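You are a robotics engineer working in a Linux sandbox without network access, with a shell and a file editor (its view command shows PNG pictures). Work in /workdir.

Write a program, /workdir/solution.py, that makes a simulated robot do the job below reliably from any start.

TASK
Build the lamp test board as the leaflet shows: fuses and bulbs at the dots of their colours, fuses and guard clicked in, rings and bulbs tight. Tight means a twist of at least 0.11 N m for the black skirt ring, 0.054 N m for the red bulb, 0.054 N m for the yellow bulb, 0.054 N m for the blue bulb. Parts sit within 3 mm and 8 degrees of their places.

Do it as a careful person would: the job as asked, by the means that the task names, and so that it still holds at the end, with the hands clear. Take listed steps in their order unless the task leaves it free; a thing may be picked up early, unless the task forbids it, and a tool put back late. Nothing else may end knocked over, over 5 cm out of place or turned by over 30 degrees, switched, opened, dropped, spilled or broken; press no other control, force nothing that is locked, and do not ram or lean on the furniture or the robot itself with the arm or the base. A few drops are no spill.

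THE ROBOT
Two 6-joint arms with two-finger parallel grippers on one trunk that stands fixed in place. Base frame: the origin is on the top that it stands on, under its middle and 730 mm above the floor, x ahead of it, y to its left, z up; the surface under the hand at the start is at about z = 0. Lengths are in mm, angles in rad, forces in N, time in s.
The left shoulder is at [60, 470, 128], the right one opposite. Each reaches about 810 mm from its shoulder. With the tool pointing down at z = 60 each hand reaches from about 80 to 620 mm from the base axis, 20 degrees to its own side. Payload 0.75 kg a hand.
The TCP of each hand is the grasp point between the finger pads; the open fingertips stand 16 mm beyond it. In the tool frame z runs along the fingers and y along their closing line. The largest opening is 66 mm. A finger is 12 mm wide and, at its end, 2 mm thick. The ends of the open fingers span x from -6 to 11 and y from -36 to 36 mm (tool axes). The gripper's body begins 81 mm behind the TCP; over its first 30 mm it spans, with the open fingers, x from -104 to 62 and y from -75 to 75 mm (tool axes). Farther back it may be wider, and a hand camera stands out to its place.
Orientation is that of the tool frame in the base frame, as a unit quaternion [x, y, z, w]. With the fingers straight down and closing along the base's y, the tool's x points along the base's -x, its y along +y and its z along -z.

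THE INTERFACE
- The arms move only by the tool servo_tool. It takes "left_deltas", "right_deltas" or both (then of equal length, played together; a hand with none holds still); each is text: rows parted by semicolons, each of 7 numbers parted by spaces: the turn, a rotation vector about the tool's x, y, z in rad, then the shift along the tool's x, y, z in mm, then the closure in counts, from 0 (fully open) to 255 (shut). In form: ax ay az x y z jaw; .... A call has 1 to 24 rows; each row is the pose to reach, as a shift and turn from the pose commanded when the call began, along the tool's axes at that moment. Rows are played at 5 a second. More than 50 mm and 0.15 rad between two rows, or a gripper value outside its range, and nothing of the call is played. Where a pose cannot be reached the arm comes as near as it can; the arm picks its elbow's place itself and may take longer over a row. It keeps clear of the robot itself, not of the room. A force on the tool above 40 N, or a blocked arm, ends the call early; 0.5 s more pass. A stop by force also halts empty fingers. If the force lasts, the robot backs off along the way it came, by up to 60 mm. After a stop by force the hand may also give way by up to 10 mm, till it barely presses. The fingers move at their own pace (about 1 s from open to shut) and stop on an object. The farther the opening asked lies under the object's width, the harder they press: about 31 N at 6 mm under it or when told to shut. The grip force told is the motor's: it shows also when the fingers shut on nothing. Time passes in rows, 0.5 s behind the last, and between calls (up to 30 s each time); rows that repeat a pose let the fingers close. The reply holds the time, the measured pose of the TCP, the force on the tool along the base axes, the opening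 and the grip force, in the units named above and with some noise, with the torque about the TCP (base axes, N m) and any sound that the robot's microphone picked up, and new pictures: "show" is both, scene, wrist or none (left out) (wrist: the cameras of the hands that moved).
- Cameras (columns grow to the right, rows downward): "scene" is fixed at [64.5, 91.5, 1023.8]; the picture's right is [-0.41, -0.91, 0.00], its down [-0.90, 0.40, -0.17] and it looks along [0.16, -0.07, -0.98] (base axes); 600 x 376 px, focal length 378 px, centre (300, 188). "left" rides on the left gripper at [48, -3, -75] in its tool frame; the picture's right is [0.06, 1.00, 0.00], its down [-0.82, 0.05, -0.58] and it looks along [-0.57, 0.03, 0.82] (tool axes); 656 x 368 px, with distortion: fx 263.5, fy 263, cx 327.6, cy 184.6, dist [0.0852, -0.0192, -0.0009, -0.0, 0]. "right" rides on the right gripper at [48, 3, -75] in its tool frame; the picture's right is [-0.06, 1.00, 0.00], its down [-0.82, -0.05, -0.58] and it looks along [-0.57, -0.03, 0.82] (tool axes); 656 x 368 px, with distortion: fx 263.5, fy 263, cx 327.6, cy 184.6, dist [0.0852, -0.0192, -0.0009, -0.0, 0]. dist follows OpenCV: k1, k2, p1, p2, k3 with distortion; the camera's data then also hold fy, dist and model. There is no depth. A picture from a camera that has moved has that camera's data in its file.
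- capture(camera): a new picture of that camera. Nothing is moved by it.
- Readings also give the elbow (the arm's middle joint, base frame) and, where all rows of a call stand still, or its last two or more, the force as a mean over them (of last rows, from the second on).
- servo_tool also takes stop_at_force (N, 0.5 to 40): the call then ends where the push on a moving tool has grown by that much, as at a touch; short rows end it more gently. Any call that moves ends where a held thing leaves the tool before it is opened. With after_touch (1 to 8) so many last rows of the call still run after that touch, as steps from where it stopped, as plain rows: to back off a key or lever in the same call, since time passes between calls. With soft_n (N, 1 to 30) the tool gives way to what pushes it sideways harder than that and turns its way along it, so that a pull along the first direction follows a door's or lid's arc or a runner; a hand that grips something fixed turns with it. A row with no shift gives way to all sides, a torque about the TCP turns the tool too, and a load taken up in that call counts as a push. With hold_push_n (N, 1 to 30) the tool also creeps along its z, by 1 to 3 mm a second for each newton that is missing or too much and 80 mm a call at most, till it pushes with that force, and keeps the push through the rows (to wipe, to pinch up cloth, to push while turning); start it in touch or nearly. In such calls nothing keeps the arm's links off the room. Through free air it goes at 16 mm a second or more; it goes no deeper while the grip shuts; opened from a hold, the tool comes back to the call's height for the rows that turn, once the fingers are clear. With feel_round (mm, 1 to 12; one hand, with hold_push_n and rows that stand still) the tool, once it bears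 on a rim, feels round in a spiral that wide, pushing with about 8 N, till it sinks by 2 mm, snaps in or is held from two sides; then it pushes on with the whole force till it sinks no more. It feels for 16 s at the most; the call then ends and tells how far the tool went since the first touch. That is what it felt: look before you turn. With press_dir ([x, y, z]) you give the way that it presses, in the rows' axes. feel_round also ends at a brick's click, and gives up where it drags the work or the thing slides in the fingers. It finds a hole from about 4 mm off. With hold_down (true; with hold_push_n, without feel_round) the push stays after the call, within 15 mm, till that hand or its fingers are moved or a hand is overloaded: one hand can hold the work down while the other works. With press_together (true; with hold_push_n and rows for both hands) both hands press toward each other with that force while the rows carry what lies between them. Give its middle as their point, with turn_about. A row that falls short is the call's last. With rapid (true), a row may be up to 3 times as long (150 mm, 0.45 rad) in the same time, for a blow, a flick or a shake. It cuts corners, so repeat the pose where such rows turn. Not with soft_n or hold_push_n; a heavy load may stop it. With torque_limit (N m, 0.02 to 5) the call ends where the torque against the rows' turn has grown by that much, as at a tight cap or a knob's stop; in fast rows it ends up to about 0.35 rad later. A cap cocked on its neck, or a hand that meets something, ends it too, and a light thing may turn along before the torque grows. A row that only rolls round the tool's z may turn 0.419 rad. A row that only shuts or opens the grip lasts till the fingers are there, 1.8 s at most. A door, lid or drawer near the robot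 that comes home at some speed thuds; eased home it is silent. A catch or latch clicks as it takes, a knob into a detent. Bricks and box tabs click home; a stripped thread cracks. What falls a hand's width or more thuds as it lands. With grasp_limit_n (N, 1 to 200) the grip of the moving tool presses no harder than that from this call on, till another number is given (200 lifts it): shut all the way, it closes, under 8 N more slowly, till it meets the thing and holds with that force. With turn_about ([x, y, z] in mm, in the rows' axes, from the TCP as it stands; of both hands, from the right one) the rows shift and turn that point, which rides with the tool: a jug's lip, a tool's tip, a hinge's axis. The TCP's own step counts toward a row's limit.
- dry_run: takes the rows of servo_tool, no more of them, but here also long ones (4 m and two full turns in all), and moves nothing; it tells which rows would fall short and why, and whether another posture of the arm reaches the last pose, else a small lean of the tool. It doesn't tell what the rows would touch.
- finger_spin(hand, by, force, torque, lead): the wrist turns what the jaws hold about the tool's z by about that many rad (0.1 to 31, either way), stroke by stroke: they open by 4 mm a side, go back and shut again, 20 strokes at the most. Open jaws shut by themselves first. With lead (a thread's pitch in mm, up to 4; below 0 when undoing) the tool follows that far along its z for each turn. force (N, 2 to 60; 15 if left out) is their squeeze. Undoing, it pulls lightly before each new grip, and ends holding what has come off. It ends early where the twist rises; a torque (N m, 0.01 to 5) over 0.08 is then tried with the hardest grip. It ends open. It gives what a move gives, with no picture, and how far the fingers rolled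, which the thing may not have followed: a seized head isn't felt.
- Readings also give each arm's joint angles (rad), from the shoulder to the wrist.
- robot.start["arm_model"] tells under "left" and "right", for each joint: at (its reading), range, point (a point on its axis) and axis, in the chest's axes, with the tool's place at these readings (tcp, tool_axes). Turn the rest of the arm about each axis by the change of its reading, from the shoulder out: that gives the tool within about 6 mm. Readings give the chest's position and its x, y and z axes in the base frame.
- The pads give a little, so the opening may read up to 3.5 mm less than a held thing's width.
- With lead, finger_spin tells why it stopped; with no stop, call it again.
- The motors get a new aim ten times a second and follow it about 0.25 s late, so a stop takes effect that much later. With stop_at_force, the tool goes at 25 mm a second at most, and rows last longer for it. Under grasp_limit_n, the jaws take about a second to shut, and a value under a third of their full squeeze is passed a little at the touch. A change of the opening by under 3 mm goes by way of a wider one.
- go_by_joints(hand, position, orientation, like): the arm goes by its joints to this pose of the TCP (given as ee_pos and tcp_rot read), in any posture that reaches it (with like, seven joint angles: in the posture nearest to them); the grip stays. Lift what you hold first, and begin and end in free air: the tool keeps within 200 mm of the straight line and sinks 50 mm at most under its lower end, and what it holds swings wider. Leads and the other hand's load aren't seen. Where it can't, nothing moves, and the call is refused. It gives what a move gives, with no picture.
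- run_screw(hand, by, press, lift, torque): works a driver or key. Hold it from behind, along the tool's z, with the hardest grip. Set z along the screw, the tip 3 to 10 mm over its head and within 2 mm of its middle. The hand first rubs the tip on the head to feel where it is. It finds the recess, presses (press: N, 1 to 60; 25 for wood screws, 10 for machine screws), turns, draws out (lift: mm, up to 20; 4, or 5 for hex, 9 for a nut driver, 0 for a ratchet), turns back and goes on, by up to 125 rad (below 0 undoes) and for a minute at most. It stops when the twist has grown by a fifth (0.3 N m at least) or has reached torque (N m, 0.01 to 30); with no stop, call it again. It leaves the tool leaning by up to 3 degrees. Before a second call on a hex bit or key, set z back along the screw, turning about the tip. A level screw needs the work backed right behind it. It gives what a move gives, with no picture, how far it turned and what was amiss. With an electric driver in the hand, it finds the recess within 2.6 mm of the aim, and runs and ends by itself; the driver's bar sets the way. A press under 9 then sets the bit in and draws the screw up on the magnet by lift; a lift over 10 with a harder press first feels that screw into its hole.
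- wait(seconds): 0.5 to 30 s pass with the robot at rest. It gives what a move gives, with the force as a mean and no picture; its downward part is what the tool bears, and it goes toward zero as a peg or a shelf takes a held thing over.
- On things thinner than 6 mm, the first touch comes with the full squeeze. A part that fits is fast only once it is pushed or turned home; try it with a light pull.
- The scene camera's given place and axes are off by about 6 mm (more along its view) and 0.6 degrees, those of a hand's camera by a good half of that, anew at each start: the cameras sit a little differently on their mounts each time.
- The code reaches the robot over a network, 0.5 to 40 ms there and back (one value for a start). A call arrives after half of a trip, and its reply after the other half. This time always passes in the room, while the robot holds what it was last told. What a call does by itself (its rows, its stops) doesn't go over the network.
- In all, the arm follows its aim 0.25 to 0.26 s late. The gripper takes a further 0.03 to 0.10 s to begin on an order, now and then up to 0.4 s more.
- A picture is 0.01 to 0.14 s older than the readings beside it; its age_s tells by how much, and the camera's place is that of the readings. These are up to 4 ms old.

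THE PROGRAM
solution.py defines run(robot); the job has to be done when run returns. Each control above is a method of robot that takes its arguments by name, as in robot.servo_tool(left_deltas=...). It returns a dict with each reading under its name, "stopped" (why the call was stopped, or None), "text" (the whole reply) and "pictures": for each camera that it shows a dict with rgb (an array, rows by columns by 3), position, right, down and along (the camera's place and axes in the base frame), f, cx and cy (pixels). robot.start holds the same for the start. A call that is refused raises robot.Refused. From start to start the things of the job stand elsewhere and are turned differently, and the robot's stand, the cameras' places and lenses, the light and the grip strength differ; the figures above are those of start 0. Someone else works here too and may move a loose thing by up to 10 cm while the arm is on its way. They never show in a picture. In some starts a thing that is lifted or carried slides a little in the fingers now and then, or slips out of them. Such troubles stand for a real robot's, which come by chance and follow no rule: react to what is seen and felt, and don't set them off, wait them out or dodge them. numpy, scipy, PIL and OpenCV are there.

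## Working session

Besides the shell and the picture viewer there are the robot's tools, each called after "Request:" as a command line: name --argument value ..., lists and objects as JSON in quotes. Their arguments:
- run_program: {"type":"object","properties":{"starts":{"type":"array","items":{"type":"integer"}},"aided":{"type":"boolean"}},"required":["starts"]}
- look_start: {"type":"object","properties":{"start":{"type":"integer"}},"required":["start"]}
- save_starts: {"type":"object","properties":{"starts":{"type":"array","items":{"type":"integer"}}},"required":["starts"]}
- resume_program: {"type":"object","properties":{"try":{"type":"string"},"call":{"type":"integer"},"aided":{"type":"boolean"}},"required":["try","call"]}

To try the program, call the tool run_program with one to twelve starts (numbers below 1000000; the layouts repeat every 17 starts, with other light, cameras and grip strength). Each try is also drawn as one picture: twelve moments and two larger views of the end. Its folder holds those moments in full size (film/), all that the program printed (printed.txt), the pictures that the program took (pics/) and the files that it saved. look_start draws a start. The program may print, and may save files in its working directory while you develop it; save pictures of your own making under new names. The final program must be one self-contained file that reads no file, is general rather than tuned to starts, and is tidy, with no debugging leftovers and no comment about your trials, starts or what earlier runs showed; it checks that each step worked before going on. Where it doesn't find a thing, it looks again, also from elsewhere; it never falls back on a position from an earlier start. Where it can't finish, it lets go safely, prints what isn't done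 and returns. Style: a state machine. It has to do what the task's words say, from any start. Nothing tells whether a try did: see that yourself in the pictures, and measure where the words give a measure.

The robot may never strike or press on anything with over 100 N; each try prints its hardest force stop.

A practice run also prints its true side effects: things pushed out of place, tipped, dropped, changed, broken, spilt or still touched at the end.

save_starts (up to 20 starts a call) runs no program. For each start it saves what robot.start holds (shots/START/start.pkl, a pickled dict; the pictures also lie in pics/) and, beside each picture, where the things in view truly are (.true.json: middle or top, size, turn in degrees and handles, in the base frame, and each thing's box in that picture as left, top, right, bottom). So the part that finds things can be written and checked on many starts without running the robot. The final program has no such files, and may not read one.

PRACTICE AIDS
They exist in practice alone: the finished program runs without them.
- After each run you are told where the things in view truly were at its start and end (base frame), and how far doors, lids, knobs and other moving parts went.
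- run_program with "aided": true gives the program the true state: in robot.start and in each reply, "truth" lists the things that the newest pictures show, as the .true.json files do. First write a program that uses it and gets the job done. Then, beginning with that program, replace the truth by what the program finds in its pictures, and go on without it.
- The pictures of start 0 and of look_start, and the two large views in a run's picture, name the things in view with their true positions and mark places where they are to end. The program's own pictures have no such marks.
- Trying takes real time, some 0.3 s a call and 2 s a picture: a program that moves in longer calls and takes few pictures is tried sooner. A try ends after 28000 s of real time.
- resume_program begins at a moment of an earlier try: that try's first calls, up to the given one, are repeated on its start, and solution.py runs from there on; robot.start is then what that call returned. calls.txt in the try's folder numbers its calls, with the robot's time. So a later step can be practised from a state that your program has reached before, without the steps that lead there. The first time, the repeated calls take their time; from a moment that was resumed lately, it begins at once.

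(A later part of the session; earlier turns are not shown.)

```bash
cd /workdir && cat src/a_geom.py src/b_view.py
```

```text
import itertools

import cv2
import numpy as np
from scipy.optimize import least_squares
from scipy.spatial.transform import Rotation

# ---------------------------------------------------------------- geometry

X, Y, Z = np.eye(3)


def unit(v):
    v = np.asarray(v, float)
    return v / np.maximum(np.linalg.norm(v, axis=-1, keepdims=True), 1e-12)


def length(v):
    return float(np.linalg.norm(v))


def turn(vector):
    """Rotation matrix of a rotation vector."""
    return cv2.Rodrigues(np.asarray(vector, float))[0]


def turn_vector(matrix):
    return Rotation.from_matrix(matrix).as_rotvec()


def turn_onto(a, b):
    """The least rotation that takes the direction a to the direction b."""
    axis = np.cross(a, b)
    return turn(unit(axis) * np.arctan2(length(axis), np.dot(a, b)))


def wrap(angle, period=2 * np.pi):
    return (angle + period / 2) % period - period / 2


def pose(rotation=np.eye(3), position=(0, 0, 0)):
    T = np.eye(4)
    T[:3, :3] = rotation
    T[:3, 3] = position
    return T


def shift(x, y, z):
    return pose(position=(x, y, z))


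def spin(angle):
    return pose(turn(Z * angle))


def inverse(T):
    return pose(T[:3, :3].T, -T[:3, :3].T @ T[:3, 3])


def apply(T, points):
    return np.asarray(points, float) @ T[:3, :3].T + T[:3, 3]


def step_pose(step):
    """Pose of six numbers: a shift and a rotation vector."""
    return pose(turn(step[3:]), step[:3])


def pose_step(T):
    return np.r_[T[:3, 3], turn_vector(T[:3, :3])]


def heading(direction):
    return float(np.arctan2(direction[1], direction[0]))


def level(angle):
    """The level unit vector with this heading."""
    return np.array([np.cos(angle), np.sin(angle), 0.0])


def tilt(T):
    return float(np.arccos(np.clip(T[2, 2], -1, 1)))


def pointing_down(position, yaw, pitch=0.0):
    """Tool pose with the fingers down; its camera looks toward the heading yaw."""
    return pose(turn(Z * yaw) @ turn(-Y * pitch) @ np.diag([-1.0, 1.0, -1.0]), position)
from a_geom import *

# ---------------------------------------------------------------- pictures

BRIGHT = np.array([1.0, 1.0, 1.0]) / 3 ** 0.5
ANY = np.zeros(3)


class View:
    """A picture, its lens, the pose of its camera and what is hidden in it."""

    def __init__(self, picture, q=None):
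        self.q, self.cues = q, {}
        self.rgb = np.asarray(picture["rgb"], np.uint8)
        self.rows, self.columns = self.rgb.shape[:2]
        self.focal = np.array([picture["f"], picture.get("fy", picture["f"])], float)
        self.centre = np.array([picture["cx"], picture["cy"]], float) - 0.5
        self.dist = np.array(picture.get("dist", np.zeros(5)), float)
        axes = np.c_[picture["right"], picture["down"], picture["along"]]
        self.told = pose(Rotation.from_matrix(axes).as_matrix(), picture["position"])
        self.camera = self.told
        smooth = cv2.GaussianBlur(self.rgb.astype(np.float32), (0, 0), 0.6)
        self.tone = np.sqrt(smooth + 8.0)
        self.hue, self.saturation, self.value = cv2.split(cv2.cvtColor(smooth, cv2.COLOR_RGB2HSV))
        self.hidden = np.zeros((self.rows, self.columns), np.uint8)

    def image_of(self, local):
        """Pixels of points given in the camera's axes."""
        depth = np.maximum(local[..., 2], 1.0)
        x = np.clip(local[..., 0] / depth, -1.7, 1.7)
        y = np.clip(local[..., 1] / depth, -1.1, 1.1)
        k1, k2, p1, p2, k3 = self.dist
        r2 = x * x + y * y
        scale = 1 + r2 * (k1 + r2 * (k2 + r2 * k3))
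        u = x * scale + 2 * p1 * x * y + p2 * (r2 + 2 * x * x)
        v = y * scale + p1 * (r2 + 2 * y * y) + 2 * p2 * x * y
        return np.stack([u, v], -1) * self.focal + self.centre

    def project(self, points):
        return self.image_of(apply(inverse(self.camera), points))

    def local_rays(self, pixels):
        flat = ((np.asarray(pixels, float) - self.centre) / self.focal).reshape(-1, 1, 2)
        flat = cv2.undistortPoints(flat, np.eye(3), self.dist).reshape(-1, 2)
        return unit(np.c_[flat, np.ones(len(flat))]).reshape(np.shape(pixels)[:-1] + (3,))

    def rays(self, pixels):
        return self.local_rays(pixels) @ self.camera[:3, :3].T

    def on_level(self, pixels, height):
        """Where the pixels' rays meet the level plane at this height."""
        rays, eye = self.rays(pixels), self.camera[:3, 3]
        return eye + rays * ((height - eye[2]) / np.minimum(rays[..., 2:], -0.02))

    def sample(self, image, pixels, how=cv2.INTER_LINEAR):
        flat = np.asarray(pixels, np.float32).reshape(-1, 2)
        count = len(flat)
        grid = np.resize(flat, (count // 1024 + 1, min(max(count, 1), 1024), 2))
        values = cv2.remap(image, grid, None, how, borderMode=cv2.BORDER_REPLICATE)
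        values = values.reshape((-1,) + image.shape[2:])[:count]
        return values.reshape(np.shape(pixels)[:-1] + image.shape[2:])

    def shows(self, pixels, hidden=None):
        u, v = pixels[..., 0], pixels[..., 1]
        inside = (u > 2) & (v > 2) & (u < self.columns - 3) & (v < self.rows - 3)
        mask = self.hidden if hidden is None else hidden
        return inside & (self.sample(mask, pixels, cv2.INTER_NEAREST) == 0)

    def cover(self, mask, local, grow=2):
        """Marks the convex body with these corners (camera axes) in a mask."""
        if local[:, 2].max() < 5:
            return
        flat = (local[:, :2] / np.maximum(local[:, 2:], 2.0)).astype(np.float32)
        frame = np.float32([[-1.5, -0.9], [1.5, -0.9], [1.5, 0.9], [-1.5, 0.9]])
        area, hull = cv2.intersectConvexConvex(cv2.convexHull(flat * 500), frame * 500)
        if area <= 0:
            return
        hull = hull.reshape(-1, 2) / 500
        share = np.linspace(0, 1, 8, endpoint=False)[None, :, None]
        rim = (hull[:, None] * (1 - share) + np.roll(hull, -1, 0)[:, None] * share).reshape(-1, 2)
        outline = np.round(self.image_of(np.c_[rim, np.ones(len(rim))])).astype(np.int32)
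        cv2.fillPoly(mask, [outline], 1)
        if grow:
            cv2.polylines(mask, [outline], True, 1, 2 * grow)

    def hidden_with(self, bodies):
        """The mask of what is hidden, with these convex bodies added."""
        mask = self.hidden.copy()
        for body in bodies:
            self.cover(mask, apply(inverse(self.camera), body))
        return mask

    def painted(self, colour):
        """The pixels of a red, yellow or blue paint."""
        middle, span, least = {"red": (-4, 13, 0.35), "yellow": (52, 14, 0.4), "blue": (225, 25, 0.2)}[colour]
        return (np.abs(wrap(self.hue - middle, 360)) < span) & (self.saturation > least) & (self.value > 55)

    def wooden(self):
        return (np.abs(self.hue - 22) < 16) & (self.saturation > 0.27) & (self.value > 60)

    def blobs(self, mask, least=12):
        count, labels, boxes, _ = cv2.connectedComponentsWithStats((mask & (self.hidden == 0)).astype(np.uint8))
        return [Blob(self, np.argwhere(labels[v:v + high, u:u + wide] == label)[:, ::-1] + (u, v))
                for label, (u, v, wide, high, area) in enumerate(boxes) if label and area >= least]


class Blob:
    """A connected patch of pixels."""

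    def __init__(self, view, pixels):
        self.view, self.pixels, self.centre = view, pixels, pixels.mean(0)
        self.oval = len(pixels) / (4 * np.pi * np.sqrt(np.linalg.det(np.cov(pixels.T, bias=True) + np.eye(2) / 12)))

    def size_at(self, height):
        """The diameter of a level disc at this height that would look as large."""
        here, right, below = self.view.on_level(self.centre + [(0, 0), (1, 0), (0, 1)], height)
        return np.sqrt(4 / np.pi * len(self.pixels) * length(np.cross(right - here, below - here)))


class Edges:
    """Points on edges: place, direction, the side that is 'inside' and the colour change toward it."""

    def __init__(self, points, along, inward, change=ANY, weight=1.0):
        self.points = np.asarray(points, float).reshape(-1, 3)
        self.along = np.broadcast_to(along, self.points.shape)
        self.inward = np.broadcast_to(inward, self.points.shape)
        self.change = np.broadcast_to(change, self.points.shape)
        self.weight = np.broadcast_to(weight, len(self.points))

    def fields(self):
        return self.points, self.along, self.inward, self.change, self.weight

    def __len__(self):
        return len(self.points)

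    def __getitem__(self, keep):
        return Edges(*(field[keep] for field in self.fields()))

    def moved(self, T):
        R = T[:3, :3]
        return Edges(apply(T, self.points), self.along @ R.T, self.inward @ R.T, self.change, self.weight)


def joined(parts):
    return Edges(*(np.concatenate(field) for field in zip(*(part.fields() for part in parts))))


def line(a, b, inward, change=ANY, step=2.0, weight=1.0):
    a, b = np.asarray(a, float), np.asarray(b, float)
    count = max(1, round(length(b - a) / step))
    share = (np.arange(count)[:, None] + 0.5) / count
    return Edges(a + share * (b - a), unit(b - a), inward, change, weight)


def circle(centre, radius, change=ANY, count=32, weight=1.0, axes=(X, Y)):
    angle = (np.arange(count)[:, None] + 0.5) * 2 * np.pi / count
    out = np.cos(angle) * axes[0] + np.sin(angle) * axes[1]
    along = np.cos(angle) * axes[1] - np.sin(angle) * axes[0]
    return Edges(np.asarray(centre, float) + radius * out, along, -out, change, weight)


def rectangle(centre, half_x, half_y, change=ANY, step=2.0, weight=1.0):
    centre = np.asarray(centre, float)
    sides = []
    for sign in (-1, 1):
        for u, v, a, b in ((X, Y, half_x, half_y), (Y, X, half_y, half_x)):
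            middle = centre + sign * b * v
            sides.append(line(middle - (a - 0.7) * u, middle + (a - 0.7) * u, -sign * v, change, step, weight))
    return joined(sides)


def flanks(eye, a, b, radius, change=ANY, step=2.0, weight=1.0):
    """The two lines where a cylinder from a to b turns away from the eye."""
    a, b = np.asarray(a, float), np.asarray(b, float)
    axis = unit(b - a)
    toward = eye - a - axis * np.dot(eye - a, axis)
    cosine = min(radius / max(length(toward), 1e-6), 1.0)
    lines = []
    for sign in (-1, 1):
        out = cosine * unit(toward) + sign * np.sqrt(1 - cosine ** 2) * np.cross(axis, unit(toward))
        lines.append(line(a + radius * out, b + radius * out, -out, change, step, weight))
    return joined(lines)[:None if cosine < 0.9 else 0]


def ball_rim(eye, centre, radius, change=ANY, count=48):
    toward = eye - np.asarray(centre, float)
    cosine = radius / length(toward)
    u = unit(np.cross(toward, [0.31, 0.57, 0.13]))
    v = np.cross(unit(toward), u)
    middle = centre + unit(toward) * radius * cosine
    return circle(middle, radius * np.sqrt(max(1 - cosine ** 2, 0.01)), change, count, axes=(u, v))


def facing(edges, eye, slack=0.0):
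    """Which points of a circle lie on the side of their cylinder that is turned to the eye."""
    return (unit(eye - edges.points) * edges.inward).sum(1) < -slack


def box_rim(eye, low, high, change=ANY, step=2.0, creases=0.0):
    """The outline of a box as the eye sees it; with a weight for them, also the edges between its visible faces."""
    corners, edges = np.array([low, high], float), [line(0 * X, X, Y)[:0]]
    shown = np.array([eye < corners[0], eye > corners[1]])
    for axis, i, j in itertools.product(range(3), (0, 1), (0, 1)):
        u, v = (axis + 1) % 3, (axis + 2) % 3
        ends = corners.copy()
        ends[:, u], ends[:, v] = corners[i, u], corners[j, v]
        inward = unit(corners.mean(0) - ends.mean(0))
        if shown[i, u] != shown[j, v]:
            edges.append(line(*ends, inward, change, step))
        elif shown[i, u] and creases:
            edges.append(line(*ends, unit(np.cross(ends[1] - ends[0], eye - ends[0])), ANY, step, creases))
    edges = joined(edges)
    return edges[np.abs((unit(eye - edges.points) * edges.along).sum(1)) < 0.93]


def beside(edges, eye, radius, bottom, top):
    """Those edge points that an upright cylinder round the origin does not hide."""
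    points, sight = edges.points, eye - edges.points
    shares = np.clip((np.array([[bottom], [top]]) - points[:, 2]) / (sight[:, 2] + 1e-9), 0, 1)
    nearest = -(points * sight)[:, :2].sum(1) / ((sight[:, :2] ** 2).sum(1) + 1e-9)
    passing = points + sight * np.clip(nearest, shares.min(0), shares.max(0))[:, None]
    return edges[(np.hypot(passing[:, 0], passing[:, 1]) > radius) | (shares.max(0) == 0)]


class Match:
    """The steps of colour that a picture shows across a model's edges."""

    STEP = 0.5
    FAINT = 0.09

    def __init__(self, view, edges, local, reach, hidden=None):
        seen = edges.moved(local)
        pixels = view.image_of(seen.points)
        keep = view.shows(pixels, hidden) & (seen.points[:, 2] > 10)
        self.view, self.edges, self.pixels = view, edges[keep], pixels[keep]
        seen = seen[keep]
        along = unit(view.image_of(seen.points + 0.2 * seen.along) - self.pixels)
        normal = np.c_[-along[:, 1], along[:, 0]]
        inward = view.image_of(seen.points + 0.2 * seen.inward) - self.pixels
        self.normal = normal * np.where((normal * inward).sum(1) < 0, -1, 1)[:, None]
        steps = np.arange(-reach - 1.5, reach + 1.6, self.STEP)
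        path = self.pixels[:, None] + steps[None, :, None] * self.normal[:, None]
        tone = sum(view.sample(view.tone, path + side * along[:, None]) for side in (-1.2, 0, 1.2)) / 3
        light = tone ** 2
        rise = (light[:, 3:] - light[:, :-3]) / (3 * self.STEP)
        slope = self.measure(rise)
        strength = self.measure((tone[:, 3:] - tone[:, :-3]) / (3 * self.STEP))[:, 1:-1]
        before, here, after = slope[:, :-2], slope[:, 1:-1], slope[:, 2:]
        peak = (here >= before) & (here > after) & (strength > self.FAINT)
        peak &= view.shows(path[:, 2:-3], hidden)
        bend = np.minimum(before - 2 * here + after, -1e-6)
        self.offset = steps[2:-3] + self.STEP * (0.5 + np.clip(0.5 * (before - after) / bend, -0.5, 0.5))
        self.strength = np.where(peak, strength, 0.0)

    def __len__(self):
        return len(self.pixels)

    def measure(self, rise):
        """The rise in the colour that each edge expects, or in any colour."""
        change = self.edges.change[:, None]
        return np.where(change.any(2), (rise * change).sum(2), np.linalg.norm(rise, axis=2))

    def across(self, local):
        """How far each model point has moved across its edge, in pixels."""
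        pixels = self.view.image_of(apply(local, self.edges.points))
        return ((pixels - self.pixels) * self.normal).sum(1)

    def nearest(self, across, scale):
        """For each point the miss of the likeliest step, and how much it counts."""
        miss = self.offset - across[:, None]
        merit = self.strength / (self.strength + 0.5) / (1 + (miss / scale) ** 2)
        rows, best = np.arange(len(miss)), merit.argmax(1)
        miss, merit = miss[rows, best], merit[rows, best]
        return miss, merit / (1 + (miss / scale) ** 2) * self.edges.weight

    def best_slide(self, reach):
        """How far each point goes across its edge when the whole model slides to where it meets the most steps."""
        merit = self.strength ** 2 / (self.strength ** 2 + 0.3 ** 2) * self.edges.weight[:, None]
        merit = np.max([np.roll(merit, k, 1) * (1 - (k / 4.5) ** 2) for k in range(-3, 4)], 0)
        slides = np.array(list(itertools.product(np.arange(-reach, reach + 0.1), repeat=2)))
        slides = slides[np.hypot(*slides.T) <= reach]
        across = slides @ self.normal.T
        columns = np.clip(((across + reach) / self.STEP + 1).astype(int), 0, merit.shape[1] - 1)
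        return across[merit[np.arange(len(merit)), columns].sum(1).argmax()]

    def support(self, local):
        """The share of the model's edges that the picture confirms."""
        near = np.abs(self.offset - self.across(local)[:, None]) < 1.0
        strength = (self.strength * near).max(1)
        return float(np.average(np.minimum(strength / 0.25, 1.0), weights=self.edges.weight))


class Fit:
    """A model's pose in the camera's axes, moved till its edges lie on those of the picture.

    place(values) gives that pose; spread tells how far each value is expected to be from zero.
    """

    def __init__(self, view, edges_for, place, spread, reaches=(8, 4, 2.5), hidden=None, start=None):
        spread = np.asarray(spread, float)
        values = np.zeros(len(spread)) if start is None else np.array(start, float)
        nudges = np.diag(np.minimum(spread, 1.0) * 1e-3)
        self.support, self.count, self.share = 0.0, 0, 0.0
        self.information = np.zeros((len(spread),) * 2)
        for reach in reaches:
            local = place(values)
            edges = edges_for(inverse(local)[:3, 3])
            match = Match(view, edges, local, reach, hidden)
            if len(match) < 8:
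                break
            slopes = np.stack([match.across(place(values + d)) / d.sum() for d in nudges], 1)
            origin = values
            if reach > 4:
                weighted = 0.3 * slopes.T * match.edges.weight
                values = values + np.linalg.solve(weighted @ slopes + np.diag(spread ** -2),
                                                  weighted @ match.best_slide(reach))
            for scale in np.geomspace(min(0.6 * reach, 2 + 0.1 * reach), np.clip(0.15 * reach, 0.6, 1.5), 6):
                miss, weight = match.nearest(slopes @ (values - origin), scale)
                self.information = 2.0 * (slopes.T * weight) @ slopes
                pull = 2.0 * slopes.T @ (weight * miss) - values / spread ** 2
                values = values + np.linalg.solve(self.information + np.diag(spread ** -2), pull)
        else:
            self.support = match.support(place(values))
            self.count, self.share = len(match), len(match) / len(edges)
        self.match, self.values, self.local = match, values, place(values)
        self.covariance = np.linalg.inv(self.information + np.diag(spread ** -2))
```

```bash
cd /workdir && cat src/c_arm.py src/d_fingers.py
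```

```text
from b_view import *

# ---------------------------------------------------------------- the arms

JOINTS = [0, 1, 3, 4, 5, 6]
OPEN = 66.0
FINGER_MIDDLE, FINGER_END = 3.0, 16.0  # along the tool's x and z
STIFFNESS = np.array([43.0, 265.0, 227.0, 10.0, 37.0, 10.0]) * 1000  # N mm per rad
FRICTION = np.array([5.0, 12.0, 9.0, 1.5, 2.0, 4.5]) / 1000  # rad by which a moving joint trails its aim
ROW_SHIFT, ROW_TURN, ROWS_A_CALL = 40.0, 0.125, 21


class Trouble(Exception):
    """A step did not go as planned."""


class Chain:
    """The geometry of one arm."""

    def __init__(self, model, chest):
        at, points, axes = (np.array(model[key], float)[JOINTS] for key in ("at", "point", "axis"))
        self.limits = np.array(model["range"], float)[JOINTS]
        self.shoulder = points[1] + np.round(chest)
        self.sense = np.sign(axes[0, 2])
        upper = turn(-Y * at[1]) @ turn(-axes[0] * at[0]) @ (points[2] - points[1])
        self.upper = upper * [1, 0, 1]
        self.fore = length(points[4] - points[2])
        self.hand = length(model["tcp"] - points[4])

    def frames(self, q):
        """The tool's pose, and a point on each joint's axis with that axis."""
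        links = (0 * Z, self.upper, self.fore * Z, 0 * Z, 0 * Z, self.hand * Z)
        roll = self.sense * Z
        R, place, points, axes = np.eye(3), self.shoulder, [], []
        for angle, axis, link in zip(q, (roll, Y, Y, roll, Y, roll), links):
            points.append(place)
            axes.append(R @ axis)
            R = R @ turn(axis * angle)
            place = place + R @ link
        return pose(R, place), np.array(points), np.array(axes)

    def tool(self, q):
        return self.frames(q)[0]

    def jacobian(self, q):
        T, points, axes = self.frames(q)
        return np.vstack([np.cross(axes, T[:3, 3] - points).T, axes.T])

    def solve(self, T, margin=None):
        """Joint angles of a tool pose; with a margin, None unless they keep that far from their limits."""
        wrist = T[:3, 3] - self.hand * T[:3, 2] - self.shoulder
        span, upper = length(wrist), length(self.upper)
        cosine = (span ** 2 - upper ** 2 - self.fore ** 2) / (2 * upper * self.fore)
        bend = np.arccos(np.clip(cosine, -1, 1))
        crook = np.arctan2(self.upper[0], self.upper[2])
        lift = np.arctan2(self.fore * np.sin(bend), upper + self.fore * np.cos(bend))
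        waist = heading(wrist)
        shoulder = np.arctan2(length(wrist[:2]), wrist[2]) - lift - crook
        R = (turn(Z * waist) @ turn(Y * (shoulder + bend + crook))).T @ T[:3, :3]
        q = np.array([waist, shoulder, bend + crook, np.arctan2(R[1, 2], R[0, 2]),
                      np.arccos(np.clip(R[2, 2], -1, 1)), np.arctan2(R[2, 1], -R[2, 0])])
        q[[0, 3, 5]] *= self.sense
        if margin is None:
            return q
        free = np.all(q > self.limits[:, 0] + margin) and np.all(q < self.limits[:, 1] - margin)
        return q if free and bend > 0.25 + margin and q[4] > 0.2 + margin and abs(q[3]) < 1.9 else None

    def sag(self, q):
        """How far each joint's aim lies from the joint under the arm's own weight."""
        elbow = (turn(Y * q[1]) @ self.upper)[0]
        fore = self.fore * np.sin(q[1] + q[2])
        return np.array([0, -0.0572 * elbow - 0.0242 * fore, -0.036 * fore, 0, 0, 0]) / 1000


class Arm:
    """One arm with its gripper. Poses are true ones: the joints' zero offsets are allowed for."""

    def __init__(self, robot, name):
        start = robot.start
        self.robot, self.name = robot, name
        self.chain = Chain(start["arm_model"][name], start["chest position"])
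        self.side = np.sign(self.chain.shoulder[1])
        self.offsets = np.zeros(6)
        self.jaw = OPEN
        self.take(start)
        self.told_mount = inverse(self.chain.tool(self.q)) @ View(start["pictures"][name]).told
        self.mount = self.told_mount
        self.lose_aim()

    def take(self, reply):
        def reading(key):
            return reply[f"{self.name}_{key}"]

        q = np.array(reading("joint angles"))[JOINTS]
        T, rotation = self.chain.tool(q), Rotation.from_quat(reading("tcp_rot")).as_matrix()
        miss = np.r_[reading("ee_pos") - T[:3, 3], turn_vector(rotation @ T[:3, :3].T), np.zeros(6)]
        trust = np.repeat([1 / 0.06, 1 / 0.0007, 1 / 0.0006, 1 / 0.0006], 3)
        slopes = np.vstack([self.chain.jacobian(q), np.eye(6)]) * trust[:, None]
        self.q = q + np.linalg.lstsq(slopes, miss * trust, rcond=None)[0]
        self.width, self.grip = reading("width"), reading("grip_force")
        self.text = reply["text"]

    def lose_aim(self):
        """The commanded pose is no longer known exactly."""
        self.aim = self.q + self.chain.sag(self.q)
        self.way = np.zeros(6)
        self.aim_known = False

    def fix_aim(self):
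        """In free air: commands the pose outright, so that it is known again."""
        if self.aim_known:
            return
        aim = self.q + self.chain.sag(self.q)
        T = self.chain.tool(aim)
        try:
            reply = self.robot.go_by_joints(hand=self.name, position=T[:3, 3].tolist(), like=np.insert(aim, 2, 0).tolist(),
                                            orientation=Rotation.from_matrix(T[:3, :3]).as_quat().tolist())
        except self.robot.Refused:
            return
        self.take(reply)
        self.aim, self.aim_known = aim, not reply["stopped"]

    @property
    def tool(self):
        return self.chain.tool(self.q + self.offsets)

    def camera_at(self, q):
        return self.chain.tool(q + self.offsets) @ self.mount

    def solve(self, T, margin=None):
        """Motor angles of a true tool pose."""
        q = self.chain.solve(T, margin)
        if q is None:
            return None
        q = q - self.offsets
        return q if margin is None else self.chain.solve(self.chain.tool(q), margin)

    def rows(self, aims):
        origin = inverse(self.chain.tool(self.aim))
        closure = int(np.clip(round((OPEN - self.jaw) / 0.26), 0, 255))
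        steps = (pose_step(origin @ self.chain.tool(aim)) for aim in aims)
        return ";".join(" ".join(f"{v:.5f}" for v in (*s[3:], *s[:3])) + f" {closure}" for s in steps)

    def play(self, aims, **options):
        """Plays joint aims as rows."""
        rows, last = [], self.aim
        for aim in aims:
            step = pose_step(inverse(self.chain.tool(last)) @ self.chain.tool(aim))
            count = 1 + int(max(length(step[:3]) / 47, length(step[3:]) / 0.143))
            rows += [last + (aim - last) * (k + 1) / count for k in range(count)]
            last = aim
        for first in range(0, len(rows), ROWS_A_CALL):
            part = rows[first:first + ROWS_A_CALL]
            reply = self.robot.servo_tool(**{f"{self.name}_deltas": self.rows(part)}, **options)
            self.take(reply)
            self.aim = part[-1]
            if reply["stopped"] or "out of reach" in reply["text"]:
                self.lose_aim()
                raise Trouble(f"the {self.name} arm stopped: {reply['stopped'] or 'it cannot get there'}")
        return reply

    def follow(self, path):
        """Takes the motors through these angles, with aims that lead by the sag and the friction."""
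        lead, last, begin = self.aim - self.q - self.chain.sag(self.q), self.q, self.q
        way, aims = self.way, []
        for q in path:
            step = q - last
            toward = np.sign(step) * FRICTION * 0.85 - lead
            turning = (np.sign(step) != way) & (toward * step > 0)
            lead = lead + np.clip(toward, *np.outer([-1, 1], np.abs(step) * np.where(turning, 12.0, 0.03)))
            way = np.where(np.sign(step) == way, way, 0)
            aims.append(q + self.chain.sag(q) + lead)
            last = q
        self.play(aims)
        moved = (self.q - begin) * np.sign(step) > 0.0015
        self.way = np.where(moved & (lead * step > 0), np.sign(step), 0)

    def between(self, first, last, share):
        """Motor angles part of the way along a straight line of the tool, which rolls the way its joint allows."""
        a, b = self.chain.tool(first), self.chain.tool(last)
        lean = turn(turn_vector(turn_onto(a[:3, 2], b[:3, 2])) * share)
        q = self.chain.solve(pose(lean @ a[:3, :3], a[:3, 3] + (b[:3, 3] - a[:3, 3]) * share))
        q[5] = first[5] + (last[5] - first[5]) * share
        return q

    def straight(self, first, last, pace=ROW_SHIFT):
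        """Motor angles, row by row, on the straight way between two postures, easing in and out."""
        a, b = self.chain.tool(first), self.chain.tool(last)
        distance = length(b[:3, 3] - a[:3, 3])
        poses = [self.chain.tool(self.between(first, last, share)) for share in np.linspace(0, 1, 5)]
        angle = sum(length(pose_step(inverse(p) @ n)[3:]) for p, n in zip(poses, poses[1:]))
        count = max(1, int(np.ceil(max(1.3 * distance / pace, 1.1 * angle / ROW_TURN) + min(distance / 8, 2.0))))
        speed = np.minimum(np.minimum(np.arange(count) + 1, 0.6 * (count - np.arange(count))), np.clip(count / 4, 1.5, 3))
        return [self.between(first, last, share) for share in np.cumsum(speed) / speed.sum()]

    def move(self, goal, pace=ROW_SHIFT):
        self.follow(self.straight(self.q, self.solve(goal), pace))

    def wrist_trim(self, aside):
        """The turn of the wrist, which has the least friction, that shifts the tool sideways by this much."""
        trim = np.linalg.lstsq(self.chain.jacobian(self.q + self.offsets)[:3, 3:5], aside, rcond=0.2)[0]
        return np.r_[0, 0, 0, trim, trim[0] * -np.cos(self.q[4])]

    def settle(self, goal, within=0.5):
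        """Trims the tool sideways, in heading and downward. Its roll leaps away first, as tiny steps are not followed."""
        for _ in range(8):
            miss = goal[:3, 3] - self.tool[:3, 3]
            twist = pose_step(inverse(self.tool) @ goal)[5] * self.chain.sense
            if length(miss[:2]) <= within and miss[2] > -0.8 and abs(twist) < 0.012 * within:
                return
            sink = np.linalg.solve(self.chain.jacobian(self.q + self.offsets), np.r_[0, 0, min(miss[2] + 0.4, 0), 0, 0, 0])
            roll = np.eye(6)[5]
            aim = self.aim + 0.8 * (self.wrist_trim(miss * [1, 1, 0]) + sink + twist * roll)
            self.play([aim - np.copysign(0.04, self.q[5]) * roll, aim])

    def lower_to(self, goal, within=0.5):
        """Comes down to a pose exactly."""
        self.move(shift(0, 0, 1.5) @ goal, 25.0)
        self.settle(goal, within)

    def relax(self):
        """Takes the push off the tool where it stands."""
        self.play([self.q + self.chain.sag(self.q)])
        self.way = np.zeros(6)

    def push_lead(self, force):
        """The lead of the aims that makes the tool push with this force."""
        return self.chain.jacobian(self.q + self.offsets)[:3].T @ force / STIFFNESS

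    def set_jaw(self, opening, **options):
        self.jaw = opening
        self.play([self.aim], **options)
from c_arm import *

# ---------------------------------------------------------------- the fingers in their own camera

# Corners of a finger in the tool's axes; y counts from its inner face.
TIP_NEAR, TIP_FAR, TIP_OUTER = (8.4, 0, 15.3), (-1.15, 0, 15.3), (8.63, 1.97, 15.3)
ROOT_FAR, MIDDLE_OUTER = (-19.2, 5.07, -35), (13.85, 13.08, -10)
FINGER_BODIES = (
    np.array([TIP_NEAR, TIP_FAR, TIP_OUTER, (-1.2, 2, 15.3), (-32, 8.6, -70), (-32, 26, -70), (18.5, 23, -32),
              (19, 5, -38), (20, 26, -66), (20, 7, -66)]),
    np.array([(x, y, z) for y in (5.2, 24.5) for x, z in ((19, -38), (26.5, -45), (30, -50), (32, -55), (32, -60),
                                                          (28, -66), (0, -80))]),
)


def on_fingers(points, width):
    return [(np.asarray(points, float) + Y * width / 2) * [1, side, 1] for side in (-1, 1)]


def finger_edges(width):
    darker = -unit([1, 0.6, 0.2])
    edges = []
    for side, (near, far, outer, root, middle) in zip(
            (-1, 1), on_fingers([TIP_NEAR, TIP_FAR, TIP_OUTER, ROOT_FAR, MIDDLE_OUTER], width)):
        edges += [line(near, far, side * Y, darker, 1.0)[1:-1], line(far, root, side * Y, darker)[1:],
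                  line(outer, middle, -X, darker, 1.5)[1:]]
    return joined(edges)


def hide_fingers(view, mount, width, grow=2):
    for body in FINGER_BODIES:
        for corners in on_fingers(body, width):
            view.cover(view.hidden, apply(inverse(mount), corners), grow)


def fit_fingers(view, mount, width):
    """Fits the outline of the fingers; the values are the camera's step from this mount."""
    edges = finger_edges(width)
    spread = [5, 5, 7, 0.007, 0.007, 0.007]

    def place(values):
        return inverse(mount @ step_pose(values))

    starts = [np.r_[x, y, z, 0, 0, 0] for x in (-3, 3) for y in (-3, 3) for z in (-5, 5)]
    fits = [Fit(view, lambda eye: edges, place, spread, (20, 12, 6, 2.5), start=start) for start in starts]
    return max(fits, key=lambda fit: fit.support)
```

```bash
cd /workdir && cat src/e_board.py src/f_room.py src/g_parts.py
```

```text
from d_fingers import *

# ---------------------------------------------------------------- the wooden base

# The base's axes: x from the red dot to the blue one, y from the fuses to the lamps, z up from the table.
COLOURS = ("red", "yellow", "blue")
BOARD_HALF, BOARD_TOP = (150.0, 65.0), 18.0
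BLOCK_HALF, BLOCK_TOP = (73.6, 9.9), 22.7
LAMP_STEP, LAMP_Y, DOT_Y = 95.0, 24.0, -8.0
FUSE_STEP, FUSE_Y = 50.0, -42.0
ON_WOOD = {"red": unit([0.1, -1, -0.3]), "yellow": unit([0.3, 0.8, -0.6]), "blue": unit([-0.8, 0, 0.8])}
ON_BLACK = {"red": X, "yellow": unit([1, 0.8, 0]), "blue": unit([0, 0.4, 1])}


def lamp_dot(index):
    return np.array([(index - 1) * LAMP_STEP, DOT_Y, BOARD_TOP + 0.1])


def fuse_dot(index):
    return np.array([(index - 1) * FUSE_STEP, FUSE_Y, BLOCK_TOP + 0.1])


BOARD_EDGES = joined([rectangle([0, -0.3, BOARD_TOP], 149.05, 64.35, unit([0.5, 1, 0]), 4.0, 0.4)]
                     + [circle(lamp_dot(i), 5.94, ON_WOOD[colour], 24) for i, colour in enumerate(COLOURS)])
FUSE_DOT_EDGES = joined([circle(fuse_dot(i), 4.06, ON_BLACK[colour], 16) for i, colour in enumerate(COLOURS)])
BLOCK_EDGES = rectangle([0, FUSE_Y, BLOCK_TOP], *BLOCK_HALF, -BRIGHT, 3.0, 0.7)


def board_edges(eye):
    far_side = ((eye - BLOCK_EDGES.points) * BLOCK_EDGES.inward).sum(1) > -8
    return joined([BOARD_EDGES, FUSE_DOT_EDGES, BLOCK_EDGES[far_side]])


def fit_board(view, board, spread, reaches, hidden=None, pivot=(0, 0, BOARD_TOP)):
    """Fits the base near this pose; the values are a step about the pivot, in the base's axes."""
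    local, back = inverse(view.camera) @ board @ shift(*pivot), inverse(shift(*pivot))
    return Fit(view, board_edges, lambda values: local @ step_pose(values) @ back, spread, reaches, hidden)


def find_board(view, hidden_for=lambda board: None):
    """Searches a picture for the base by pairs of its dots; gives the best fit or None."""
    dots = [(i, view.on_level(blob.centre, BOARD_TOP + 2))
            for i, colour in enumerate(COLOURS) for blob in view.blobs(view.painted(colour))
            if blob.oval > 0.93 and 5 < blob.size_at(BOARD_TOP) < 17]
    best = None
    for (i, first), (j, second) in itertools.combinations(dots, 2):
        for dot in (lamp_dot, fuse_dot):
            if i == j or not 0.78 < length(second - first) / length(dot(j) - dot(i)) < 1.25:
                continue
            middle, eye = (first + second) / 2, view.camera[:3, 3]
            middle = eye + (middle - eye) * length(dot(j) - dot(i)) / length(second - first)
            pivot = (dot(i) + dot(j)) / 2
            board = shift(*middle) @ spin(heading(second - first)) @ shift(*-pivot)
            fit = fit_board(view, board, [8, 8, 15, 0.08, 0.08, 0.05], (12, 8, 4, 2.5), hidden_for(board), pivot)
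            if fit.support > 0.65 and fit.share > 0.3 and (best is None or fit.support > best.support):
                best = fit
            if best is not None and best.support > 0.85:
                return best
    return best


class Sighting:
    """The base as one hand's camera saw it, with the arm's motor angles."""

    SPREAD = np.array([20, 20, 20, 0.1, 0.1, 0.1])
    UNMODELLED = np.array([0.3, 0.3, 0.3, 0.002, 0.002, 0.002])

    def __init__(self, arm, view, fit):
        fit = Fit(view, board_edges, lambda values, local=fit.local: local @ step_pose(values), self.SPREAD, (2.5,))
        self.arm, self.q, self.local = arm, view.q, fit.local
        self.weight = np.linalg.cholesky(np.linalg.inv(fit.covariance + np.diag(self.UNMODELLED ** 2))).T


def calibrate(arms, sightings, finger_fits):
    """Sets the joints' zero offsets and the cameras' mounts so that all sightings agree; gives the base's pose."""
    last = sightings[-1]
    guess = last.arm.camera_at(last.q) @ last.local
    finger_weights = [np.linalg.cholesky(np.linalg.inv(fit.covariance)).T for fit in finger_fits]

    def adopt(values):
        for arm, own in zip(arms, values[3:].reshape(2, 12)):
            arm.offsets, arm.mount = own[:6], arm.told_mount @ step_pose(own[6:])
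        return shift(*values[:2], 0) @ spin(values[2])

    def misses(values):
        board, found = adopt(values), []
        for own, fit, weight in zip(values[3:].reshape(2, 12), finger_fits, finger_weights):
            found += [own[:6] / 0.04, weight @ (own[6:] - fit.values)]
        for seen in sightings:
            found.append(seen.weight @ pose_step(inverse(seen.arm.camera_at(seen.q) @ seen.local) @ board))
        return np.concatenate(found)

    start = np.concatenate([[*guess[:2, 3], heading(guess[:3, 0])]]
                           + [np.r_[arm.offsets, fit.values] for arm, fit in zip(arms, finger_fits)])
    start = least_squares(misses, start, x_scale="jac", max_nfev=8).x
    result = least_squares(misses, start, x_scale="jac", loss="cauchy", f_scale=3.0, max_nfev=12)
    #D log('calibration', len(sightings), np.sqrt(np.mean(result.fun ** 2)), np.abs(result.fun).max(), result.x[:3], *[np.r_[o[:6] * 1000, o[6:9], o[9:] * 1000].round(1) for o in result.x[3:].reshape(2, 12)])
    return adopt(result.x)
from e_board import *

# ---------------------------------------------------------------- what stands in the way

POLE_RADIUS = 20.0  # of the robot's mast, at the origin
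STAND_HALF = 560.0  # a wall may stand right beside the robot, so the elbows stay within its width
CLUTTER_TOP, CLUTTER_SLOPE = 35.0, 2.0  # unknown things: their height at the rim, and its rise inward


def box(half_x, half_y, bottom, top):
    return np.array(list(itertools.product((-half_x, half_x), (-half_y, half_y), (bottom, top))), float)


def lathe(*profile):
    """Corners of a round body from its (radius, height) pairs."""
    return np.vstack([circle(Z * height, radius * 1.01, count=16).points for radius, height in profile])


def hand_points(width):
    """Points on the outside of the gripper, in the tool's axes."""
    finger = [(x, y, z) for z, xs, ys in ((15.5, (-1, 8.5), (0, 2)), (7, (-4.5, 10), (1, 5.7)), (-2, (-7.5, 12), (2, 9.6)),
                                          (-15, (-12, 15), (3, 15)), (-32, (-18, 18), (5, 23)),
                                          (-55, (-27, 32), (7, 26))) for x in xs for y in ys]
    body = [(x, y, -81) for x in (-35, 0, 35) for y in (-75, -40, 0, 40, 75)]
    brackets = [(x, y, z) for x, z in ((-104, -81), (-70, -81), (65, -62), (80, -85)) for y in (-25, 25)]
    return np.vstack(on_fingers(finger, width) + [body, brackets])


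class Solids:
    """Upright prisms round sets of corners."""

    def __init__(self, bodies):
        angles = np.arange(16) * np.pi / 8
        turns = [np.radians(cv2.minAreaRect(body[:, :2].astype(np.float32))[2]) + angles for body in bodies]
        self.normals = np.array([[np.cos(a), np.sin(a)] for a in turns]).reshape(-1, 2, 16)
        self.extents = np.array([(body[:, :2] @ n).max(0) for body, n in zip(bodies, self.normals)]).reshape(-1, 1, 16)
        self.tops = np.array([body[:, 2].max() for body in bodies]).reshape(-1, 1)

    def clearance(self, points):
        aside = (points[:, :2] @ self.normals - self.extents).max(2)
        return float(np.maximum(aside, points[:, 2] - self.tops).min(initial=100.0))


class Room:
    """A map of the table: where it is bare, and where things stand that are no part of the job."""

    CELL, CORNER, CELLS = 4.0, np.array([-120.0, -720.0]), (200, 360)

    def __init__(self):
        cells = np.stack(np.meshgrid(*map(np.arange, self.CELLS), indexing="ij"), -1)
        self.places = np.dstack([self.CORNER + cells * self.CELL, np.zeros(self.CELLS)])
        self.depth = np.full(self.CELLS, -100.0)
        self.bare = np.zeros(self.CELLS)

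    def inset(self, mask):
        return cv2.distanceTransform(mask.astype(np.uint8), cv2.DIST_L2, 5) * self.CELL

    def chart(self, views, known_in):
        """Maps the table from pictures; known_in(view) masks the job's own things."""
        wood, other, seen = np.zeros((3,) + self.CELLS)
        for view in views:
            pixels = view.project(self.places)
            shown = view.shows(pixels) & (unit(view.camera[:3, 3] - self.places)[..., 2] > 0.45)
            open_to_view = shown & view.shows(pixels, known_in(view))
            wooden = view.sample(view.wooden().astype(np.uint8), pixels, cv2.INTER_NEAREST) > 0
            steepness = unit(view.camera[:3, 3] - self.places)[..., 2] ** 6
            wood += steepness * (open_to_view & wooden)
            other += steepness * (open_to_view & ~wooden)
            seen += shown
        free = cv2.morphologyEx(((seen > 0) & (wood >= 0.7 * other)).astype(np.uint8), cv2.MORPH_CLOSE, np.ones((2, 2)))
        _, labels, boxes, _ = cv2.connectedComponentsWithStats(free, connectivity=4)
        free = labels == 1 + boxes[1:, 4].argmax()
        self.depth = self.inset(~free) - self.inset(free)
        self.bare = self.inset(free & (wood >= 2 * other))

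    def at(self, layer, points):
        cells = np.clip(np.round((points[..., :2] - self.CORNER) / self.CELL), 0, np.array(self.CELLS) - 1).astype(int)
        return layer[cells[..., 0], cells[..., 1]]

    def clearance(self, points):
        """How far points keep from the unknown things and from the robot's mast."""
        depth, height = self.at(self.depth, points), points[:, 2]
        low = np.maximum(-depth, height - CLUTTER_TOP)
        leaning = (height - CLUTTER_SLOPE * np.minimum(depth, 150)) / np.hypot(1, CLUTTER_SLOPE)
        return float(min(low.min(), leaning.min(), np.hypot(points[:, 0], points[:, 1]).min() - POLE_RADIUS))


def arm_clearance(arm, q):
    """How far the arm's links keep from the robot's mast and from where a wall may stand."""
    tool, joints, _ = arm.chain.frames(q)
    crook = joints[0] + turn(Z * q[0] * arm.chain.sense) @ turn(Y * q[1]) @ (Z * arm.chain.upper[2])
    links = np.vstack([np.linspace(joints[2], joints[4], 8), np.linspace(joints[4], apply(tool, -81 * Z), 4)])
    return min(np.hypot(links[:, 0], links[:, 1]).min() - POLE_RADIUS - 40, STAND_HALF - abs(crook[1]) - 10)
from f_room import *

# ---------------------------------------------------------------- the parts


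class Kind:
    """A sort of part: its shape, its looks, how it is gripped and where it belongs. Its z is up once it is fitted."""

    period = np.pi  # it looks the same when turned by this much about z; None if it is round
    rests = ((np.eye(4), 1),)  # how it may lie on the table, and at how many headings to try each
    spread = np.array([5, 5, 1.2, 0.008, 0.008, 0.3])  # how far its pose may be from such a guess
    pitches = (0, 0.15, -0.15, 0.3, -0.3, 0.45, -0.45)  # by which the fingers may lean when they hold it
    thread = None  # its pitch, if it is screwed on
    clicks = False

    def symmetries(self):
        """The turns that leave the part as it is."""
        return [spin(angle) for angle in np.arange(0, 6.28, self.period or np.pi / 12)]

    def grip(self, angle=0.0, pitch=0.0, along=0.0):
        """The part's pose in the tool's axes."""
        return shift(FINGER_MIDDLE, 0, self.depth) @ inverse(pointing_down(self.handle + along * X, angle, pitch))

    def grips(self):
        """The ways to hold the part, each with a cost."""
        return [(8 * pitch ** 2 + abs(pitch), self.grip(angle, pitch))
                for pitch in self.pitches for angle in np.arange(0, self.period or 0.1, np.pi / 12)]

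    def outlines(self, view, local):
        """Masks of the part's tell-tale patch in a picture, and of a band round it."""
        inner, outer = np.zeros((2, view.rows, view.columns), np.uint8)
        corners = apply(local, self.patch)
        view.cover(inner, corners, 0)
        view.cover(outer, corners, 2 + int(1000 / length(corners.mean(0))))
        return inner > 0, outer > inner

    def fit(self, view, guess, spread=None, reaches=(8, 4, 2.5), hidden=None, axes=np.eye(3)):
        """Fits the part near a pose; the fit's score tells from 0 to 1 how well the picture bears it out."""
        pivot = pose(axes, apply(guess, self.middle))
        local, back = inverse(view.camera) @ pivot, inverse(pivot) @ guess
        hidden, spread = view.hidden if hidden is None else hidden, self.spread if spread is None else spread
        fit = Fit(view, self.edges, lambda values: local @ step_pose(values) @ back, spread, reaches, hidden)
        fit.pose, fit.score = view.camera @ fit.local, 0.0
        if fit.support > 0.3 and abs(fit.values[2]) < 2.5 * spread[2] + 2:
            cue = self.cue_in(view)
            inner, outer = (cue[mask & (hidden == 0)] for mask in self.outlines(view, fit.local))
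            contrast = inner.sum() / max(len(inner), 1) - 0.5 * outer.sum() / max(len(outer), 1)
            fit.score = fit.support * float(np.clip(contrast / self.contrast, 0, 1))
        return fit

    def cue_in(self, view):
        if self.name not in view.cues:
            view.cues[self.name] = self.cue(view)
        return view.cues[self.name]

    def spots(self, view, rest, hidden):
        """Places, with a heading, where a picture shows a patch of the part's colour and size."""
        cell, height, eye = self.half[1] / 4, apply(rest, self.middle)[2], view.camera[:3, 3]
        steps = np.arange(-1.6, 1.6, cell / (eye[2] - height)) * (eye[2] - height)
        places = np.stack(np.meshgrid(eye[0] + steps, eye[1] + steps, [height], indexing="ij"), -1)[:, :, 0]
        pixels = view.project(places)
        shown = view.shows(pixels, hidden).astype(np.float32)
        cue = shown * view.sample(self.cue_in(view).astype(np.float32), pixels)
        steps = np.arange(-1, 1.001, 1 / (self.half[0] // cell + 6)) * (self.half[0] // cell + 6) * cell
        offsets = np.stack(np.meshgrid(steps, steps, [0], indexing="ij"), -1)[:, :, 0]
        headings, scores = np.arange(0, np.pi, np.pi / 24 if self.half[0] > self.half[1] else np.pi), []
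        for angle in headings:
            along, across = np.abs(offsets @ level(angle)), offsets @ level(angle + np.pi / 2)
            radius = np.hypot(np.maximum(along - self.half[0] + self.half[1], 0), across) / self.half[1]
            inner, outer = ((mask / mask.sum()).astype(np.float32) for mask in (radius < 1, abs(radius - 2) < 0.35))
            scores.append(cv2.filter2D(cue, -1, inner) / np.maximum(cv2.filter2D(shown, -1, inner), 0.8)
                          - cv2.filter2D(cue, -1, outer) / np.maximum(cv2.filter2D(shown, -1, outer), 0.1))
        score = np.max(scores, 0)
        peaks = np.argwhere((score > 0.3) & (score == cv2.dilate(score, np.ones((11, 11)))))
        found = []
        for i, j in sorted(peaks, key=lambda peak: -score[tuple(peak)]):
            if len(found) < 8 and all(length(places[i, j] - other) > self.half[0] for other, _ in found):
                found.append((places[i, j], headings[np.argmax([layer[i, j] for layer in scores])]))
        return found

    def fit_any_way(self, view, rest, place, angle, tries, hidden=None):
        """The best of the fits that begin at several headings."""
        span = self.period if self.period and tilt(rest) < 0.1 else 2 * np.pi
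        centred = shift(*-apply(rest, self.middle)) @ rest
        reach = np.clip(round(130 * self.half[1] / length(place - view.camera[:3, 3])), 6, 20)
        return max((self.fit(view, shift(*place) @ spin(angle + span * k / tries) @ centred, None, (reach, 4, 2.5), hidden)
                    for k in range(tries)), key=lambda fit: fit.score)

    def seek(self, view, hidden):
        """Fits of all that looks like this part in a picture."""
        fits = [self.fit_any_way(view, rest, place, angle, tries, hidden)
                for rest, tries in self.rests for place, angle in self.spots(view, rest, hidden)]
        return [fit for fit in fits if fit.score > 0.5 and fit.share > 0.5]


class Fuse(Kind):
    middle, half, contrast = 0 * Z, (7, 7), 0.65
    corners = lathe((5.1, -19), (5.1, 19))[:, ::-1]
    patch = lathe((4.6, -9), (4.6, 9))[:, ::-1]
    rests = ((shift(0, 0, 11), 6),)
    spread = np.array([5, 5, 5, 0.1, 0.1, 0.3])
    handle, depth, width = 0 * Z, 12.0, 10.0
    seat_height, entry, clicks = 29.0, 10.0, True

    def __init__(self, colour):
        self.colour, self.name = colour, f"{colour} fuse"

    def symmetries(self):
        return [pose(turn(X * roll)) @ flip for roll in (0, 0.12, -0.12) for flip in super().symmetries()]

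    def grips(self):
        return [(8 * pitch ** 2 + abs(pitch), self.grip(0, pitch)) for pitch in self.pitches]

    def cue(self, view):
        return view.painted(self.colour)

    def edges(self, eye):
        paint = {"red": unit([1, -0.8, -0.3]), "yellow": unit([0.4, 0.6, -1]), "blue": unit([-1, 0, 1])}[self.colour]
        edges = [flanks(eye, -8 * X, 8 * X, 4.7, paint, 1.5)]
        for end in (-1, 1):
            band, cap = (circle(end * x * X, radius, count=24, axes=(Y, Z)) for x, radius in ((9.3, 4.7), (18.85, 4.9)))
            band = band[facing(band, eye, 0.2)]
            edges += [Edges(band.points, band.along, -end * X, paint), cap[facing(cap, eye, 0.2) | (eye[0] * end > 25)],
                      flanks(eye, end * 10 * X, end * 18 * X, 4.97, ANY, 1.5)]
        return joined(edges)


class Guard(Kind):
    name = "clear guard"
    middle, half, contrast = 11 * Z, (77, 14), 0.5
    corners = patch = np.vstack([box(x, 13, 0, 21.5) for x in (77, 46, 15)])
    handle, depth, width = 14 * Z, 8.0, 26.0
    seat_height, entry, clicks = BOARD_TOP, 17.0, True

    def grips(self):
        return [(8 * pitch ** 2 + abs(pitch) + abs(along) / 40, self.grip(0, pitch, along))
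                for pitch in self.pitches for along in (0, 20, -20, 40, -40)]

    def cue(self, view):
        warmth = (view.tone[..., 1] ** 2 - view.tone[..., 2] ** 2) / (view.value + 10)
        wooden = (view.wooden() & (view.hidden == 0)).astype(np.float32)
        usual = cv2.blur(warmth * wooden, (161, 161)) / (cv2.blur(wooden, (161, 161)) + 1e-3)
        return (cv2.blur(warmth, (3, 3)) < 0.75 * usual) & (view.saturation > 0.17) & (np.abs(view.hue - 20) < 20)

    def edges(self, eye):
        return box_rim(eye, (-77, -13, 0), (77, 13, 20.7), unit([-0.2, -0.6, 1]), 2.0, 0.4)


class Foot(Kind):
    name = "cream foot"
    middle, half, contrast = 10 * Z, (22, 22), 0.65
    corners = patch = np.vstack([box(29, 20, 0, 7.5), lathe((17.8, 23.8))])
    rests = ((np.eye(4), 8),)
    handle, depth, width = 17 * Z, 10.0, 35.5
    seat_height, entry = BOARD_TOP, 9.0

    def cue(self, view):
        return (view.saturation < 0.33) & (view.value > 85) & ((np.abs(view.hue - 50) < 26) | (view.value > 240))

    def edges(self, eye):
        plate = joined([box_rim(eye, (-28.87, -19.83, 0), (28.87, 19.83, 7.5), unit([0, 0.5, 1]))]
                       + [circle((x, 0, 7.5), 2.6, -BRIGHT, 14) for x in (-23.45, 23.45)])
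        outer, inner = circle(Z * 23.5, 17.2, ANY, 48, 0.6), circle(Z * 23.3, 15.7, -BRIGHT, 48)
        collar = joined([outer, inner[facing(inner, eye)]])
        return joined([beside(plate, eye, 19, 0, 24), collar[np.abs(collar.points[:, 0]) > 6.5]])


class Shell(Kind):
    name = "brass shell"
    middle, half, contrast = 16 * Z, (14, 14), 0.6
    patch = lathe((14.2, 0), (14.2, 25))
    corners = np.vstack([patch, box(3, 17.7, 10, 15)])
    rests = ((np.eye(4), 6),)
    handle, depth, width = 21 * Z, 12.0, 28.5
    seat_height, entry = BOARD_TOP + 6, 18.0

    def cue(self, view):
        golden = (np.abs(view.hue - 47) < 17) & ((view.saturation > 0.35) | (view.value > 240))
        return golden | ((np.abs(view.hue - 30) < 14) & (view.saturation > 0.73))

    def edges(self, eye):
        foot = circle(Z * 0.8, 14.3, ANY, 40, 0.6)
        lugs = joined([box_rim(eye, (-2.9, low, 10), (2.9, high, 15), ANY, 1.0, 1.0)
                       for low, high in ((14, 17.7), (-17.7, -14))])
        return joined([circle(Z * 24.8, 14.2, ANY, 48), circle(Z * 24.8, 13.3, ANY, 48, 0.6),
                       flanks(eye, 2 * Z, 24 * Z, 14.2, weight=0.6), foot[facing(foot, eye, 0.1)],
                       beside(lugs, eye, 14.8, 0, 25)])


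class Ring(Kind):
    name, period = "black ring", None
    middle, half, contrast = 16 * Z, (20, 20), 0.5
    corners = patch = lathe((22, 0), (21.2, 27))
    handle, depth, width = 19 * Z, 9.0, 42.5
    seat_height, entry, thread, tight = BOARD_TOP + 8, 16.0, 2.5, 0.11

    def cue(self, view):
        return (view.saturation * view.value < 32) & (view.value < 135)

    def edges(self, eye):
        foot, far, near = (circle(Z * 2.5, 21.9, -BRIGHT, 48), circle(Z * 27.2, 20.9, -unit([1, 0.2, -0.3]), 64),
                           circle(Z * 27.2, 20.9, ANY, 64))
        return joined([far[~facing(far, eye)], near[facing(near, eye)], circle(Z * 27.2, 16.8, ANY, 48),
                       flanks(eye, 2 * Z, 26 * Z, 21.3, -BRIGHT, weight=0.6), foot[facing(foot, eye, 0.1)]])


class Bulb(Kind):
    period = None
    middle, half, contrast = 50.5 * Z, (20, 20), 0.75
    patch = lathe(*((22.3 * np.cos(angle), 50.5 + 22.3 * np.sin(angle)) for angle in np.linspace(-1.3, 1.3, 7)))
    corners = np.vstack([patch, lathe((8, 0), (13.3, 6))])
    rests = ((shift(0, 0, 3), 1), (shift(0, 0, 12) @ pose(turn(Y * np.radians(78))), 12))
    spread = np.array([5, 5, 4, 0.02, 0.02, 0.3])
    handle, depth, width = middle, 8.0, 45.0
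    pitches = Kind.pitches + (0.6, -0.6, 0.75, -0.75)
    seat_height, entry, thread, tight = BOARD_TOP + 8, 28.0, 3.6, 0.054

    def __init__(self, colour):
        self.colour, self.name = colour, f"{colour} bulb"

    def cue(self, view):
        return view.painted(self.colour)

    def edges(self, eye):
        ball, band = ball_rim(eye, self.middle, 22.25, ANY, 64), circle(Z * 28, 14.3, ANY, 40)
        neck = joined([band[facing(band, eye, 0.15)], flanks(eye, 22 * Z, 28 * Z, 14.1, ANY, 1.0),
                       flanks(eye, 7 * Z, 21 * Z, 12.9, ANY, 2.0, 0.5)])
        sight = unit(eye - neck.points)
        clear = np.linalg.norm(np.cross(self.middle - neck.points, sight), axis=1) > 23.5
        return joined([ball[ball.points[:, 2] > 40], neck[clear]])
```

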